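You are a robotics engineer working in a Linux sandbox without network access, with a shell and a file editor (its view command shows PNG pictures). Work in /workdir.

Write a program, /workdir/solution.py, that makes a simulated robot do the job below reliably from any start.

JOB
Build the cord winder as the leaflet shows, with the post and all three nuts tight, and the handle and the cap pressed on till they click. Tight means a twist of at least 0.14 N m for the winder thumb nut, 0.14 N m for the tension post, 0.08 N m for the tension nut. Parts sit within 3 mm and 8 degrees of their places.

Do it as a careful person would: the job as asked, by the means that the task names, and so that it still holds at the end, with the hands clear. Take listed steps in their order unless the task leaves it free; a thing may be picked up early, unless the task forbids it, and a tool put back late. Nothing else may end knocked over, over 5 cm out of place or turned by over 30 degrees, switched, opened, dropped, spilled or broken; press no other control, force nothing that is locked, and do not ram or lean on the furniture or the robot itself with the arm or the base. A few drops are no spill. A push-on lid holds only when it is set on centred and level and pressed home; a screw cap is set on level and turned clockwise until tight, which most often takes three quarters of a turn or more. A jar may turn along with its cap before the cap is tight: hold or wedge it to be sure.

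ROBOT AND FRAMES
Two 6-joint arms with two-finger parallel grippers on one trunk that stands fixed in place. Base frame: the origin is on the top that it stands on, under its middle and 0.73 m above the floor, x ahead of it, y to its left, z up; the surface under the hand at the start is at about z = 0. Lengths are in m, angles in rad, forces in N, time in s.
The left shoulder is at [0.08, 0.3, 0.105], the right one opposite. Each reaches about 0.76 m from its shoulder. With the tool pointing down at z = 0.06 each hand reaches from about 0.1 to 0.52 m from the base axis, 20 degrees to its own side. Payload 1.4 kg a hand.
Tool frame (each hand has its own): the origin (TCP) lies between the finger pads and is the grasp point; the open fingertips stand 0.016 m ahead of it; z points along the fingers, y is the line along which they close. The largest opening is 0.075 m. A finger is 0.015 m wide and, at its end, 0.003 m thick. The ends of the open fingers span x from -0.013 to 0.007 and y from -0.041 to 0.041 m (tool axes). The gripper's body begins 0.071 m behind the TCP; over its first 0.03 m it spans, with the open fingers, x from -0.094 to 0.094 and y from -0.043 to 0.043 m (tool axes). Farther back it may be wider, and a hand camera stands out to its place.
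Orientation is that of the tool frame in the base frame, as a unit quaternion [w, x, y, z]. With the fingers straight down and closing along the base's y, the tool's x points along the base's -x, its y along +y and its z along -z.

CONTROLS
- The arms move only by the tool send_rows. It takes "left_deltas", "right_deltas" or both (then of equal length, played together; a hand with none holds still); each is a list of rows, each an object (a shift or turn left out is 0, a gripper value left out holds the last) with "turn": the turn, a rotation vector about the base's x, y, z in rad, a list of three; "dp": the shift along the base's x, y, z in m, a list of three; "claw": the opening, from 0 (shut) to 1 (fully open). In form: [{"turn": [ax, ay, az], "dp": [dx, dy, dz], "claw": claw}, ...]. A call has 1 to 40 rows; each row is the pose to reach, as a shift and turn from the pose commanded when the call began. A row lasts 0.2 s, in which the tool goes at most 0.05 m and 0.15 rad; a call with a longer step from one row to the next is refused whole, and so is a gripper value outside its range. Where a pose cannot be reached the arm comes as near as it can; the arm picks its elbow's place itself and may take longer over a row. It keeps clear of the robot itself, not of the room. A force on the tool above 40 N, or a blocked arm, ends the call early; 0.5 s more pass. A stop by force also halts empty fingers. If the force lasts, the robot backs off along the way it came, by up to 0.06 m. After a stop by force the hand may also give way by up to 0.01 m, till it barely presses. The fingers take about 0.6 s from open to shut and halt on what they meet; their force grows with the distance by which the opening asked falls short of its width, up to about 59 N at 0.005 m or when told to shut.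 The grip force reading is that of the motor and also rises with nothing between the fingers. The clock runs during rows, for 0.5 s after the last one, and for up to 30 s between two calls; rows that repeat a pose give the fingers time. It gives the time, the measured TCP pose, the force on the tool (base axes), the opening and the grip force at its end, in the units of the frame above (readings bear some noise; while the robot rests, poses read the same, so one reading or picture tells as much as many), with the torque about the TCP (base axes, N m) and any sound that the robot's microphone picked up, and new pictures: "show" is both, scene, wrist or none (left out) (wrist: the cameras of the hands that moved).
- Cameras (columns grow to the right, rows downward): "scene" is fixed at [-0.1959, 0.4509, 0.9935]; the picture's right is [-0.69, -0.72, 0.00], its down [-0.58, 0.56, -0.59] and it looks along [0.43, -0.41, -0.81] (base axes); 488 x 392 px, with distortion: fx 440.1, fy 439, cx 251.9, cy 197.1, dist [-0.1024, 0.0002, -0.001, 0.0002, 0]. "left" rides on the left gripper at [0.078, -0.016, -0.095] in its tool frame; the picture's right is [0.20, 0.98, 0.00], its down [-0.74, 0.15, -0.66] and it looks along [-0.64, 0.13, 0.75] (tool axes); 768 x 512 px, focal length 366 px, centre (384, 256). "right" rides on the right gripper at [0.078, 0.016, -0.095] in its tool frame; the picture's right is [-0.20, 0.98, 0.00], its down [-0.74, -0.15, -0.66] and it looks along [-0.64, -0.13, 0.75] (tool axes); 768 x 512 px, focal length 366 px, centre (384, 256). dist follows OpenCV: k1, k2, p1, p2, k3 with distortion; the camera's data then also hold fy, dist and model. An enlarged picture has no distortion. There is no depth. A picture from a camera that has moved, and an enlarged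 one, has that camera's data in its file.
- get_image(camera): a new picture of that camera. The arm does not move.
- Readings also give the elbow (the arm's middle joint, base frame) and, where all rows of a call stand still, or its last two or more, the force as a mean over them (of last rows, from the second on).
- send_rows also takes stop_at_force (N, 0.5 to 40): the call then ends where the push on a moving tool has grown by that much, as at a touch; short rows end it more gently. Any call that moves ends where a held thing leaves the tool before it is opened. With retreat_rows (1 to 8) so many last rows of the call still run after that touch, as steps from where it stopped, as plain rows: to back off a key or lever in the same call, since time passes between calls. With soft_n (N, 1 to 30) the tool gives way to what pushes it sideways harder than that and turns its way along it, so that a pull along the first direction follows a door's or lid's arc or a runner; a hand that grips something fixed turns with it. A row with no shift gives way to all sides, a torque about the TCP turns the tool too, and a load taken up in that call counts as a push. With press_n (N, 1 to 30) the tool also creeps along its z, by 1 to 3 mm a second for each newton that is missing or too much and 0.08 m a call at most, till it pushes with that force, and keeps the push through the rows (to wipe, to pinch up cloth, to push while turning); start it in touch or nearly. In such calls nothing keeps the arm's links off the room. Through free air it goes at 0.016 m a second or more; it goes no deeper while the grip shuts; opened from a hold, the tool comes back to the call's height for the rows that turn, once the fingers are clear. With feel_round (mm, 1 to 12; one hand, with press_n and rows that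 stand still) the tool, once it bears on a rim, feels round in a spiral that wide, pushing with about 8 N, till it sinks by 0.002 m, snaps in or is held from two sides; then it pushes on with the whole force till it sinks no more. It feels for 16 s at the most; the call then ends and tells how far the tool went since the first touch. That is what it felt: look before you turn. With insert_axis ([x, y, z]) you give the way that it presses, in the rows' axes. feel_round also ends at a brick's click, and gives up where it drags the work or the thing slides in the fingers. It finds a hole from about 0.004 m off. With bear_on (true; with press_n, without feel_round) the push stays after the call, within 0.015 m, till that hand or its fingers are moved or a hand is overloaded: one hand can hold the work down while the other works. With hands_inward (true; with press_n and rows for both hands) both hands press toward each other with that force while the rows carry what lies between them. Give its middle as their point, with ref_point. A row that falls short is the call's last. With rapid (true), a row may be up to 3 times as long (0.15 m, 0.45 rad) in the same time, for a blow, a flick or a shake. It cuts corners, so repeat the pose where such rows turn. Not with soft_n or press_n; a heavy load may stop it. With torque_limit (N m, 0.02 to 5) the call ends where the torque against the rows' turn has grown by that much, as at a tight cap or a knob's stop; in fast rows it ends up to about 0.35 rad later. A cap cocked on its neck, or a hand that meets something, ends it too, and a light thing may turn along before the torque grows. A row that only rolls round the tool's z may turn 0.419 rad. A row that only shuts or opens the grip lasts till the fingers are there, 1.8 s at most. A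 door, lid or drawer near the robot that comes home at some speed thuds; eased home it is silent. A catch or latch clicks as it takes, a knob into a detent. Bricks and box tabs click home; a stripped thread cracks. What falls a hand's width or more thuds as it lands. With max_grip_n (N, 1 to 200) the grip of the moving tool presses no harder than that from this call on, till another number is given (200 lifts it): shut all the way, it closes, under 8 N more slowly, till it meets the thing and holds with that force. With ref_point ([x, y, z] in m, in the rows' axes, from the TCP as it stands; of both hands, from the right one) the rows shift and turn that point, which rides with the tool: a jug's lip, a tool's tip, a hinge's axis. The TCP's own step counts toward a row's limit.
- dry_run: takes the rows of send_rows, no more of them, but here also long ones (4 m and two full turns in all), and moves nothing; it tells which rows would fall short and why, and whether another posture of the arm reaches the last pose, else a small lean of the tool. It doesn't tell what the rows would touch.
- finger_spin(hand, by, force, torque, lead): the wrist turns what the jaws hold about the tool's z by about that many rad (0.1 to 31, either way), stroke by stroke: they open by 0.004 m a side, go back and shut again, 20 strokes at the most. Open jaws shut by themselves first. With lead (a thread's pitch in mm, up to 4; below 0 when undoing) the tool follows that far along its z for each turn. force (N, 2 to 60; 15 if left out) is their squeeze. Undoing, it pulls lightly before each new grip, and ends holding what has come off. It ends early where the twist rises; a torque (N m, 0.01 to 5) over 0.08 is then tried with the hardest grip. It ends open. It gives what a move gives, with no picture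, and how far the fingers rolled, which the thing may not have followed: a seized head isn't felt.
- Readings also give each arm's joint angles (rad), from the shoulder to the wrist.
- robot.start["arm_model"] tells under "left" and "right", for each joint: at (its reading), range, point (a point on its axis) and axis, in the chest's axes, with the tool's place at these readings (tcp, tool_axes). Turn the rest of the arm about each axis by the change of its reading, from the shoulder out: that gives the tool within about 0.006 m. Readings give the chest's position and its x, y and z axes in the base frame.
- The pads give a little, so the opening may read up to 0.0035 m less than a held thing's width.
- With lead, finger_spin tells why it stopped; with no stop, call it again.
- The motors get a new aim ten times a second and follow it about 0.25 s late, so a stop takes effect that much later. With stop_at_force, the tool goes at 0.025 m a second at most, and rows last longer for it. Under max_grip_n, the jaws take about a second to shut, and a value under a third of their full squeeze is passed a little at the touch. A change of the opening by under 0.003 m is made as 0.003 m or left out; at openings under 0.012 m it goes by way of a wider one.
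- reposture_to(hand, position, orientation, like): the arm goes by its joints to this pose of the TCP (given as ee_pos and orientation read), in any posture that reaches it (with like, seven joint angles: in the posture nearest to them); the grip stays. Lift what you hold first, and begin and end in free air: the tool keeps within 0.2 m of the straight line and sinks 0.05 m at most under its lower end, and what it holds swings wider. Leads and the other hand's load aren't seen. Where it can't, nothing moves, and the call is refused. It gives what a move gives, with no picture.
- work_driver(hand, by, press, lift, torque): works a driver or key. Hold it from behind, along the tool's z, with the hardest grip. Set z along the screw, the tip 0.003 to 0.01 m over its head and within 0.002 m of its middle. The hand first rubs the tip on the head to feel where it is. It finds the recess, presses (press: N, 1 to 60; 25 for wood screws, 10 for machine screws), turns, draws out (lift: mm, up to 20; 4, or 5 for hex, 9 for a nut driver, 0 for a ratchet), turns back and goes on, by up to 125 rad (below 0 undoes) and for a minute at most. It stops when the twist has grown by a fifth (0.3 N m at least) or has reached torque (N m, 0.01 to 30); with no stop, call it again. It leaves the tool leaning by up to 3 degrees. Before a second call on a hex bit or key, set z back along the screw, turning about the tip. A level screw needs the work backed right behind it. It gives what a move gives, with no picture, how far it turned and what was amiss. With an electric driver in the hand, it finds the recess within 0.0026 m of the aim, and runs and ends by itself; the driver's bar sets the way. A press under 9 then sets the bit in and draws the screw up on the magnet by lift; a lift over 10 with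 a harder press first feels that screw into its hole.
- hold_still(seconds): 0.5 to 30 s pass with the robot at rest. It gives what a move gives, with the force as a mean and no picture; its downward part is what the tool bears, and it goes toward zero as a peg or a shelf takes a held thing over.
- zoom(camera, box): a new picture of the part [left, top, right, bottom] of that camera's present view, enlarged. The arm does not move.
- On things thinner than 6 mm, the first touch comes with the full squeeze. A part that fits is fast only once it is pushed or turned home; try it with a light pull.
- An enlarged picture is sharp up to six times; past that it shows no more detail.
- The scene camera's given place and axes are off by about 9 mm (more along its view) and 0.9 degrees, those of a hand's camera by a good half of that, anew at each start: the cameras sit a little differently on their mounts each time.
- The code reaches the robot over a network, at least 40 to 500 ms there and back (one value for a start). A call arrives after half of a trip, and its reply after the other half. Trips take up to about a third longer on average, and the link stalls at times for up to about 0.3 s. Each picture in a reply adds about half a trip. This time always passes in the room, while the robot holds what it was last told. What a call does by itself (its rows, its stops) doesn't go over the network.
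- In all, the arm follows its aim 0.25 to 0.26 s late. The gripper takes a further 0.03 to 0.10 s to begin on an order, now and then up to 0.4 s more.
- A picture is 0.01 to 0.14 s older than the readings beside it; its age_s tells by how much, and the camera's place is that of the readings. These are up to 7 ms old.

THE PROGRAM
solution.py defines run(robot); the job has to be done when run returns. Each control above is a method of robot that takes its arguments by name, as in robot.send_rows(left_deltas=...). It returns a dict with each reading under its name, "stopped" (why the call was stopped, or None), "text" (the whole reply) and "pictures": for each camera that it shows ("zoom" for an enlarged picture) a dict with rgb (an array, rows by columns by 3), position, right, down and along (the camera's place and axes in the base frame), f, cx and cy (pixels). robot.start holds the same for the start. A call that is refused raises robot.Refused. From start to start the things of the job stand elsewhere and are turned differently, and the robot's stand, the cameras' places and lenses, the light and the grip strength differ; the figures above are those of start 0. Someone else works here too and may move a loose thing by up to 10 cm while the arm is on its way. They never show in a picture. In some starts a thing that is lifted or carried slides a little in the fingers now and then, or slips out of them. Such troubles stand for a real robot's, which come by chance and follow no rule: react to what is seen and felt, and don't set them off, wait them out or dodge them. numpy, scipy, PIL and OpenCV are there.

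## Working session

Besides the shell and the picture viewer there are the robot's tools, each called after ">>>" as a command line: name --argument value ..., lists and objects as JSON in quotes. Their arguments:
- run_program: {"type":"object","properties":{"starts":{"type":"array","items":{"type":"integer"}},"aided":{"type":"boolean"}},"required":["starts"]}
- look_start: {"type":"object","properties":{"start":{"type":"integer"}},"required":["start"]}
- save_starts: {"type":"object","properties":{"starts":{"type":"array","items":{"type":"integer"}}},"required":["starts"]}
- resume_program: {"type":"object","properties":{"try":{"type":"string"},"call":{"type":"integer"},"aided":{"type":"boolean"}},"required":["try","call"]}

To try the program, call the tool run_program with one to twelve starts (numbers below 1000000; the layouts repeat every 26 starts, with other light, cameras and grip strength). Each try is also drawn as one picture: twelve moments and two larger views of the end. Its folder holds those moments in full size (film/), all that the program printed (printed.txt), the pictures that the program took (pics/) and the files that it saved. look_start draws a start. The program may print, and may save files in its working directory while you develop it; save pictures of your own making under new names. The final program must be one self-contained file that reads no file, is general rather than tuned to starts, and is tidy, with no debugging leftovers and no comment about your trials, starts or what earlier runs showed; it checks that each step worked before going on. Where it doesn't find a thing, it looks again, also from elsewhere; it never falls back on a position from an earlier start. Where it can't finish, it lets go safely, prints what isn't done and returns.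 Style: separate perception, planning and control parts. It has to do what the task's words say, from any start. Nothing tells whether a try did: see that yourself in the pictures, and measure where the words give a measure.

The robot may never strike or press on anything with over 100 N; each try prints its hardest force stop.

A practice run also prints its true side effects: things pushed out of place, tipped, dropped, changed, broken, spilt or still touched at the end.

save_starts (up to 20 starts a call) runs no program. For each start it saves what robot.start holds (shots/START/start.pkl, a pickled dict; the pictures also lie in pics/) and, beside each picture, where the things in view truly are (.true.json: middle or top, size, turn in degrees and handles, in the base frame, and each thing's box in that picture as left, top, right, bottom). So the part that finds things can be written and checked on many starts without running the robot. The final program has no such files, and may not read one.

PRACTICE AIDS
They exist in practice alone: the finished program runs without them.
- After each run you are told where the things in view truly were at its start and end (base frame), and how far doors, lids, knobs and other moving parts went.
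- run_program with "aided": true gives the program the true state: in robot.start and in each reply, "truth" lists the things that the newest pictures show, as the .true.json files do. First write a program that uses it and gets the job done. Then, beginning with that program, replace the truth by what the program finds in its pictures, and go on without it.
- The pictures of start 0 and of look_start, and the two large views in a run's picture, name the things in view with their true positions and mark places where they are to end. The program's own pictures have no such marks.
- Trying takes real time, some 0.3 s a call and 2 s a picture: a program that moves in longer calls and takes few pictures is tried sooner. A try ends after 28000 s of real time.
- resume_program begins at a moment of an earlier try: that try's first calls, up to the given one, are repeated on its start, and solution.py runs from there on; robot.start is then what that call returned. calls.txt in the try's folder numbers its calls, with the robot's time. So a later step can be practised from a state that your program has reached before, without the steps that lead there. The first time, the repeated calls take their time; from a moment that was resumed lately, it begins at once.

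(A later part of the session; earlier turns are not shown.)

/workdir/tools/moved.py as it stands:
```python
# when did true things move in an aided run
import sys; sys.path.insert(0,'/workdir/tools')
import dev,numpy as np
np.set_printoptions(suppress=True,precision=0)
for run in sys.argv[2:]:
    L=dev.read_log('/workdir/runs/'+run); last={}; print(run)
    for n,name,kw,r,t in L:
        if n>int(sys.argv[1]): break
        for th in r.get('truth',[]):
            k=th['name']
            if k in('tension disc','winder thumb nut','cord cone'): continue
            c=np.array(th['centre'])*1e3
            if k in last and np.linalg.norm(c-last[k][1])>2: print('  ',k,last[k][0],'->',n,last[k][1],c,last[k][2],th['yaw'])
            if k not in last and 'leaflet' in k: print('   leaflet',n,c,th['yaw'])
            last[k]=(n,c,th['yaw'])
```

>>> run_program --starts '[120,128,117,114,111,121]' --aided true

```text
start 120: the program ran to its end; ended at 1963 s after 1057 calls; force stops 0; side effects: none; picture: runs/026_start120/film.png
truly, at the start (base frame, m): crank wheel middle [0.434, -0.03, 0.031], turned 138.0 degrees; idler gear middle [0.085, -0.103, 0.01], turned -55.0 degrees; reel pinion middle [0.263, 0.106, 0.035], turned 72.0 degrees; drive flange middle [0.656, -0.144, 0.006], turned -122.0 degrees; reel core middle [0.4, -0.246, 0.022], turned -88.0 degrees; top flange middle [0.778, -0.294, 0.006], turned 124.0 degrees; tension disc middle [0.479, -0.325, 0.02], turned -55.0 degrees; tension disc middle [0.517, -0.378, 0.023], turned -55.0 degrees; cord guide middle [0.647, -0.361, 0.041], turned -55.0 degrees; winder thumb nut middle [0.571, -0.364, 0.019], turned 64.0 degrees; crank handle middle [0.252, -0.235, 0.009], turned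 50.0 degrees; winder thumb nut middle [0.499, -0.171, 0.007], turned -37.0 degrees; tension post middle [0.52, -0.1, 0.009], turned -89.0 degrees; tension nut middle [0.48, -0.408, 0.019], turned -179.0 degrees; winder parts board middle [0.543, -0.344, 0.013], turned -55.0 degrees; cord winder leaflet middle [0.525, 0.114, 0.133], turned -47.0 degrees
truly, at the end (base frame, m): crank wheel middle [0.279, -0.025, 0.047], turned -42.0 degrees; idler gear middle [0.329, -0.074, 0.026], turned 70.0 degrees; reel pinion middle [0.358, -0.103, 0.051], turned 47.0 degrees; drive flange middle [0.358, -0.103, 0.036], turned -76.0 degrees; reel core middle [0.358, -0.103, 0.058], turned -70.0 degrees; top flange middle [0.358, -0.103, 0.08], turned 150.0 degrees; tension disc middle [0.402, -0.147, 0.049], turned 116.0 degrees; tension disc middle [0.402, -0.147, 0.054], turned 113.0 degrees; tension spring middle [0.402, -0.148, 0.059], turned -118.0 degrees; cord guide middle [0.433, -0.178, 0.031], turned -45.0 degrees; winder thumb nut middle [0.358, -0.103, 0.094], turned 116.0 degrees; idler cap middle [0.329, -0.075, 0.042], turned 169.0 degrees; crank handle middle [0.25, 0.002, 0.072], turned -102.0 degrees; winder thumb nut middle [0.286, -0.032, 0.062], turned 6.0 degrees; tension post middle [0.402, -0.147, 0.041], turned -87.0 degrees; tension nut middle [0.402, -0.147, 0.073], turned -148.0 degrees
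The cord winder is built.
cpu 90 mem 221

start 128: the program ran to its end; ended at 1829 s after 1018 calls; force stops 0; side effects: none; picture: runs/026_start128/film.png
truly, at the start (base frame, m): crank wheel middle [0.122, 0.119, 0.031], turned 163.0 degrees; idler gear middle [-0.032, 0.121, 0.01], turned -20.0 degrees; reel pinion middle [0.175, 0.002, 0.035], turned 66.0 degrees; drive flange middle [0.293, -0.146, 0.006], turned -31.0 degrees; reel core middle [0.371, -0.011, 0.022], turned 132.0 degrees; top flange middle [0.463, -0.064, 0.006], turned -166.0 degrees; tension disc middle [0.541, -0.302, 0.02], turned -37.0 degrees; tension disc middle [0.593, -0.341, 0.023], turned -37.0 degrees; tension spring middle [0.508, -0.183, 0.007], turned -178.0 degrees; cord guide middle [0.712, -0.286, 0.041], turned -37.0 degrees; winder thumb nut middle [0.541, -0.469, 0.007], turned 64.0 degrees; idler cap middle [0.044, -0.142, 0.006], turned -113.0 degrees; crank handle middle [0.243, 0.085, 0.009], turned -95.0 degrees; winder thumb nut middle [0.477, -0.429, 0.007], turned 93.0 degrees; tension post middle [0.423, -0.177, 0.023], turned 51.0 degrees; tension nut middle [0.527, -0.122, 0.007], turned -57.0 degrees
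truly, at the end (base frame, m): crank wheel middle [0.278, -0.025, 0.047], turned -40.0 degrees; idler gear middle [0.329, -0.074, 0.026], turned -6.0 degrees; reel pinion middle [0.357, -0.103, 0.051], turned 20.0 degrees; drive flange middle [0.357, -0.103, 0.036], turned -100.0 degrees; reel core middle [0.357, -0.103, 0.058], turned 123.0 degrees; top flange middle [0.358, -0.103, 0.08], turned -167.0 degrees; tension disc middle [0.402, -0.147, 0.049], turned 133.0 degrees; tension disc middle [0.402, -0.147, 0.054], turned 10.0 degrees; tension spring middle [0.401, -0.147, 0.059], turned -22.0 degrees; cord guide middle [0.433, -0.179, 0.031], turned 135.0 degrees; winder thumb nut middle [0.358, -0.103, 0.094], turned 121.0 degrees; idler cap middle [0.329, -0.075, 0.042], turned -8.0 degrees; crank handle middle [0.248, 0.0, 0.072], turned 54.0 degrees; winder thumb nut middle [0.286, -0.032, 0.062], turned 150.0 degrees; tension post middle [0.402, -0.147, 0.041], turned -82.0 degrees; tension nut middle [0.402, -0.147, 0.073], turned 79.0 degrees
The cord winder is built.
cpu 114 mem 218

start 117: the program ran to its end; ended at 1999 s after 1147 calls; force stops 0; side effects: none; picture: runs/026_start117/film.png
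truly, at the start (base frame, m): crank wheel middle [0.188, 0.115, 0.031], turned 51.0 degrees; idler gear middle [0.128, -0.136, 0.01], turned -137.0 degrees; reel pinion middle [0.33, 0.062, 0.035], turned 156.0 degrees; drive flange middle [0.278, -0.216, 0.006], turned -156.0 degrees; reel core middle [0.565, -0.296, 0.034], turned 131.0 degrees; top flange middle [0.756, -0.272, 0.006], turned 130.0 degrees; tension disc middle [0.422, -0.334, 0.02], turned -41.0 degrees; tension disc middle [0.471, -0.377, 0.023], turned -41.0 degrees; tension spring middle [0.733, -0.349, 0.007], turned 148.0 degrees; cord guide middle [0.594, -0.331, 0.041], turned -41.0 degrees; winder thumb nut middle [0.585, -0.43, 0.007], turned 99.0 degrees; winder thumb nut middle [0.422, -0.073, 0.007], turned 93.0 degrees; tension post middle [0.375, -0.176, 0.023], turned -112.0 degrees; tension nut middle [0.531, -0.143, 0.007], turned -9.0 degrees; winder parts board middle [0.489, -0.338, 0.013], turned -41.0 degrees; cord winder leaflet middle [0.509, 0.15, 0.133], turned -45.0 degrees
truly, at the end (base frame, m): crank wheel middle [0.28, -0.023, 0.047], turned -53.0 degrees; idler gear middle [0.329, -0.075, 0.026], turned -97.0 degrees; reel pinion middle [0.358, -0.103, 0.051], turned 148.0 degrees; drive flange middle [0.358, -0.103, 0.036], turned 150.0 degrees; reel core middle [0.358, -0.103, 0.058], turned 160.0 degrees; top flange middle [0.358, -0.102, 0.08], turned 149.0 degrees; tension disc middle [0.401, -0.147, 0.049], turned 147.0 degrees; tension disc middle [0.401, -0.147, 0.054], turned 141.0 degrees; tension spring middle [0.401, -0.147, 0.059], turned 180.0 degrees; cord guide middle [0.432, -0.178, 0.031], turned -45.0 degrees; winder thumb nut middle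 [0.358, -0.103, 0.094], turned 158.0 degrees; idler cap middle [0.329, -0.075, 0.042], turned -26.0 degrees; crank handle middle [0.257, 0.008, 0.072], turned -174.0 degrees; winder thumb nut middle [0.286, -0.032, 0.062], turned 10.0 degrees; tension post middle [0.402, -0.147, 0.041], turned -76.0 degrees; tension nut middle [0.402, -0.147, 0.073], turned 135.0 degrees
The cord winder is built.
cpu 98 mem 218

start 114: the program ran to its end; ended at 2349 s after 1178 calls; force stops 0; side effects: none; picture: runs/026_start114/film.png
truly, at the start (base frame, m): crank wheel middle [0.086, 0.109, 0.031], turned -11.0 degrees; idler gear middle [0.355, 0.036, 0.01], turned 64.0 degrees; reel pinion middle [-0.055, 0.158, 0.035], turned 80.0 degrees; drive flange middle [0.744, -0.226, 0.006], turned -50.0 degrees; reel core middle [0.484, -0.113, 0.022], turned 43.0 degrees; top flange middle [0.255, -0.189, 0.006], turned -12.0 degrees; tension disc middle [0.494, -0.276, 0.02], turned -45.0 degrees; tension disc middle [0.54, -0.322, 0.023], turned -45.0 degrees; tension spring middle [0.682, -0.209, 0.007], turned 5.0 degrees; cord guide middle [0.666, -0.284, 0.041], turned -45.0 degrees; winder thumb nut middle [0.383, -0.356, 0.007], turned -70.0 degrees; idler cap middle [0.094, -0.098, 0.006], turned -14.0 degrees; crank handle middle [0.175, -0.118, 0.009], turned 38.0 degrees; winder thumb nut middle [0.436, -0.091, 0.007], turned -124.0 degrees; tension post middle [0.451, -0.396, 0.009], turned -126.0 degrees; tension nut middle [0.509, -0.16, 0.007], turned -85.0 degrees
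truly, at the end (base frame, m): crank wheel middle [0.278, -0.026, 0.047], turned -38.0 degrees; idler gear middle [0.329, -0.074, 0.026], turned 46.0 degrees; reel pinion middle [0.357, -0.103, 0.051], turned 86.0 degrees; drive flange middle [0.358, -0.103, 0.036], turned -35.0 degrees; reel core middle [0.357, -0.103, 0.058], turned 58.0 degrees; top flange middle [0.357, -0.103, 0.08], turned 170.0 degrees; tension disc middle [0.402, -0.147, 0.049], turned 134.0 degrees; tension disc middle [0.402, -0.147, 0.054], turned 134.0 degrees; tension spring middle [0.402, -0.147, 0.059], turned 53.0 degrees; cord guide middle [0.433, -0.178, 0.031], turned -45.0 degrees; winder thumb nut middle [0.286, -0.032, 0.062], turned -13.0 degrees; idler cap middle [0.329, -0.075, 0.042], turned 109.0 degrees; crank handle middle [0.247, -0.002, 0.072], turned 170.0 degrees; winder thumb nut middle [0.358, -0.103, 0.094], turned 150.0 degrees; tension post middle [0.402, -0.147, 0.041], turned -83.0 degrees; tension nut middle [0.402, -0.147, 0.073], turned -76.0 degrees
The cord winder is built.
cpu 143 mem 237

start 111: the program ran to its end; ended at 1959 s after 1103 calls; force stops 0; side effects: none; picture: runs/026_start111/film.png
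truly, at the start (base frame, m): crank wheel middle [0.446, -0.05, 0.031], turned -137.0 degrees; idler gear middle [0.161, 0.059, 0.01], turned -82.0 degrees; reel pinion middle [0.314, 0.075, 0.035], turned 172.0 degrees; drive flange middle [0.523, -0.459, 0.006], turned -98.0 degrees; reel core middle [0.569, -0.177, 0.022], turned 73.0 degrees; top flange middle [0.395, -0.249, 0.006], turned 95.0 degrees; tension disc middle [0.527, -0.292, 0.02], turned -53.0 degrees; tension disc middle [0.566, -0.344, 0.023], turned -53.0 degrees; tension spring middle [0.38, -0.327, 0.007], turned 138.0 degrees; cord guide middle [0.696, -0.323, 0.041], turned -53.0 degrees; winder thumb nut middle [0.491, -0.116, 0.007], turned 173.0 degrees; idler cap middle [0.266, 0.103, 0.006], turned -155.0 degrees; winder thumb nut middle [0.34, -0.299, 0.007], turned 158.0 degrees; tension post middle [0.391, -0.128, 0.023], turned 27.0 degrees; tension nut middle [0.266, -0.15, 0.007], turned -62.0 degrees; winder parts board middle [0.591, -0.309, 0.013], turned -53.0 degrees
truly, at the end (base frame, m): crank wheel middle [0.278, -0.025, 0.047], turned -40.0 degrees; idler gear middle [0.329, -0.074, 0.026], turned 86.0 degrees; reel pinion middle [0.358, -0.103, 0.051], turned 172.0 degrees; drive flange middle [0.357, -0.103, 0.036], turned -7.0 degrees; reel core middle [0.357, -0.102, 0.058], turned 97.0 degrees; top flange middle [0.357, -0.103, 0.08], turned 111.0 degrees; tension disc middle [0.402, -0.147, 0.049], turned 123.0 degrees; tension disc middle [0.402, -0.147, 0.054], turned -18.0 degrees; tension spring middle [0.402, -0.148, 0.059], turned 160.0 degrees; cord guide middle [0.432, -0.178, 0.031], turned -45.0 degrees; winder thumb nut middle [0.358, -0.103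, 0.094], turned -61.0 degrees; idler cap middle [0.329, -0.075, 0.042], turned 22.0 degrees; crank handle middle [0.248, 0.0, 0.072], turned 62.0 degrees; winder thumb nut middle [0.286, -0.032, 0.062], turned -157.0 degrees; tension post middle [0.402, -0.147, 0.041], turned -107.0 degrees; tension nut middle [0.402, -0.147, 0.073], turned -82.0 degrees
The cord winder is built.
cpu 86 mem 213

start 121: the program ran to its end; ended at 3713 s after 1900 calls; force stops 0; side effects: none; picture: runs/026_start121/film.png
truly, at the start (base frame, m): crank wheel middle [0.186, -0.134, 0.031], turned -96.0 degrees; idler gear middle [0.033, 0.126, 0.01], turned -82.0 degrees; reel pinion middle [0.106, -0.067, 0.035], turned 51.0 degrees; drive flange middle [0.697, -0.336, 0.006], turned -117.0 degrees; reel core middle [0.409, -0.175, 0.036], turned 157.0 degrees; top flange middle [0.693, -0.162, 0.006], turned -119.0 degrees; tension disc middle [0.494, -0.276, 0.02], turned -45.0 degrees; tension disc middle [0.54, -0.322, 0.023], turned -45.0 degrees; cord guide middle [0.666, -0.284, 0.041], turned -45.0 degrees; winder thumb nut middle [0.375, -0.262, 0.007], turned -14.0 degrees; crank handle middle [0.152, 0.158, 0.009], turned 48.0 degrees; winder thumb nut middle [0.524, -0.076, 0.007], turned -39.0 degrees; tension post middle [0.569, -0.426, 0.012], turned -68.0 degrees; tension nut middle [0.356, -0.315, 0.007], turned 22.0 degrees; winder parts board middle [0.56, -0.285, 0.013], turned -45.0 degrees; cord winder leaflet middle [0.534, 0.098, 0.133], turned -45.0 degrees
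truly, at the end (base frame, m): crank wheel middle [0.278, -0.025, 0.047], turned -40.0 degrees; idler gear middle [0.329, -0.074, 0.026], turned -5.0 degrees; reel pinion middle [0.358, -0.103, 0.051], turned 79.0 degrees; drive flange middle [0.358, -0.103, 0.036], turned -103.0 degrees; reel core middle [0.358, -0.103, 0.058], turned 55.0 degrees; tension disc middle [0.402, -0.147, 0.049], turned 138.0 degrees; tension disc middle [0.402, -0.147, 0.054], turned 127.0 degrees; tension spring middle [0.337, -0.107, 0.021], turned -133.0 degrees; cord guide middle [0.667, -0.284, 0.041], turned -46.0 degrees; idler cap middle [0.329, -0.075, 0.042], turned 1.0 degrees; crank handle middle [0.248, 0.0, 0.072], turned -179.0 degrees; winder thumb nut middle [0.286, -0.032, 0.062], turned 0.0 degrees; tension post middle [0.402, -0.147, 0.041], turned -123.0 degrees; tension nut middle [0.356, -0.315, 0.007], turned 22.0 degrees; cord winder leaflet middle [0.534, 0.098, 0.133], turned -45.0 degrees; winder parts board middle [0.562, -0.284, 0.013], turned -45.0 degrees
Traceback (most recent call last):
  File "/workdir/src/h_control.py", line 215, in view
    reply = self.robot.get_image(camera=self.side)
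  File "/workdir/tools/dev.py", line 20, in call
    if s._n>1900 or time.time()-s._t>8000: raise RuntimeError("dev cap")
                                           ^^^^^^^^^^^^^^^^^^^^^^^^^^^^^
RuntimeError: dev cap
cpu 254 mem 252
```

```bash
cd /workdir && python tools/moved.py 100 $(ls runs | grep 026_) ; grep "PRINT\|pull out" runs/026*/log.txt | cut -c1-150; grep STEP runs/026_start121/log.txt
```

```text
026_start111
   leaflet 1 [538.  97. 133.] -44.0
026_start114
   leaflet 8 [552.  69. 133.] -48.0
026_start117
   leaflet 0 [509. 150. 133.] -45.0
026_start120
   leaflet 0 [525. 114. 133.] -47.0
026_start121
   leaflet 0 [534.  98. 133.] -45.0
026_start128
   leaflet 12 [499. 143. 133.] -49.0
runs/026_start111/log.txt: 822   pull out 2.7 [-0.2 -0.6 -1.2]
runs/026_start111/log.txt: 856   pull out -1.7 [-3.8  1.4 -1.4]
runs/026_start111/log.txt:1103 PRINT The cord winder is built.
runs/026_start114/log.txt: 459 PRINT Trying again, as the right arm cannot reach that far
runs/026_start114/log.txt: 477   pull out 5.1 [-0.8  0.3 -1.4]
runs/026_start114/log.txt: 901   pull out 3.2 [ 0.8  0.  -1. ]
runs/026_start114/log.txt: 931   pull out 1.4 [-3.3 -0.4 -0.8]
runs/026_start114/log.txt: 964 PRINT Trying again, as the right arm was stopped: stopped in row 21 (right hand): the held thing left the tool; the com
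runs/026_start114/log.txt:1178 PRINT The cord winder is built.
runs/026_start117/log.txt: 869   pull out 3.2 [ 1.6 -0.2 -0.7]
runs/026_start117/log.txt: 896   pull out 4.3 [ 0.2 -0.4 -1.2]
runs/026_start117/log.txt: 928   pull out 5.9 [-2.   1.4 -1.2]
runs/026_start117/log.txt:1147 PRINT The cord winder is built.
runs/026_start120/log.txt: 830   pull out 0.79 [ 2.4  0.8 -0.5]
runs/026_start120/log.txt: 861   pull out 2.0 [-3.4  0.3 -1.4]
runs/026_start120/log.txt: 936   pull out 3.5 [-1.   1.2 -0.4]
runs/026_start120/log.txt:1057 PRINT The cord winder is built.
runs/026_start121/log.txt: 285 PRINT Trying again, as the idler gear does not go down
runs/026_start121/log.txt: 344 PRINT Trying again, as the idler gear does not go down
runs/026_start121/log.txt: 395 PRINT Trying again, as the idler gear does not go down
runs/026_start121/log.txt: 448 PRINT Trying again, as the idler gear does not go down
runs/026_start121/log.txt: 508 PRINT Trying again, as the idler gear does not go down
runs/026_start121/log.txt: 563 PRINT Trying again, as the idler gear does not go down
runs/026_start121/log.txt: 614 PRINT Trying again, as the idler gear does not go down
runs/026_start121/log.txt: 667 PRINT Trying again, as the idler gear does not go down
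runs/026_start121/log.txt: 730 PRINT Trying again, as the idler gear does not go down
runs/026_start121/log.txt: 786 PRINT Trying again, as the idler gear does not go down
runs/026_start121/log.txt:1476   pull out 3.2 [-0.4 -1.2 -1.2]
runs/026_start121/log.txt:1505   pull out 0.57 [-1.  -0.2 -1. ]
runs/026_start121/log.txt:1604 PRINT Trying again, as the tension spring cannot be found
runs/026_start121/log.txt:1689 PRINT Trying again, as the tension spring cannot be found
runs/026_start121/log.txt:1773 PRINT Trying again, as the tension spring cannot be found
runs/026_start121/log.txt:1860 PRINT Trying again, as the tension spring cannot be found
runs/026_start128/log.txt: 791   pull out -0.47 [6.2 1.1 0.6]
runs/026_start128/log.txt: 822   pull out 0.67 [-3.9 -0.3 -0.6]
runs/026_start128/log.txt: 879   pull out -0.52 [-5.7 -0.1 -1. ]
runs/026_start128/log.txt:1018 PRINT The cord winder is built.
 180 STEP reel pinion t 432 cpu 65
 230 STEP idler gear t 518 cpu 71
 858 STEP crank wheel t 1464 cpu 96
 894 STEP crank handle t 1513 cpu 101
 939 STEP idler cap t 1584 cpu 104
 971 STEP thumb nut on the crank wheel t 1633 cpu 106
1100 STEP drive flange t 1900 cpu 109
1144 STEP reel core t 1963 cpu 111
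1177 STEP top flange t 2010 cpu 113
1227 STEP thumb nut on the reel t 2093 cpu 117
1333 STEP tension post t 2332 cpu 120
1463 STEP lower tension disc t 2572 cpu 123
1493 STEP upper tension disc t 2618 cpu 125
1525 STEP tension spring t 2667 cpu 128
```

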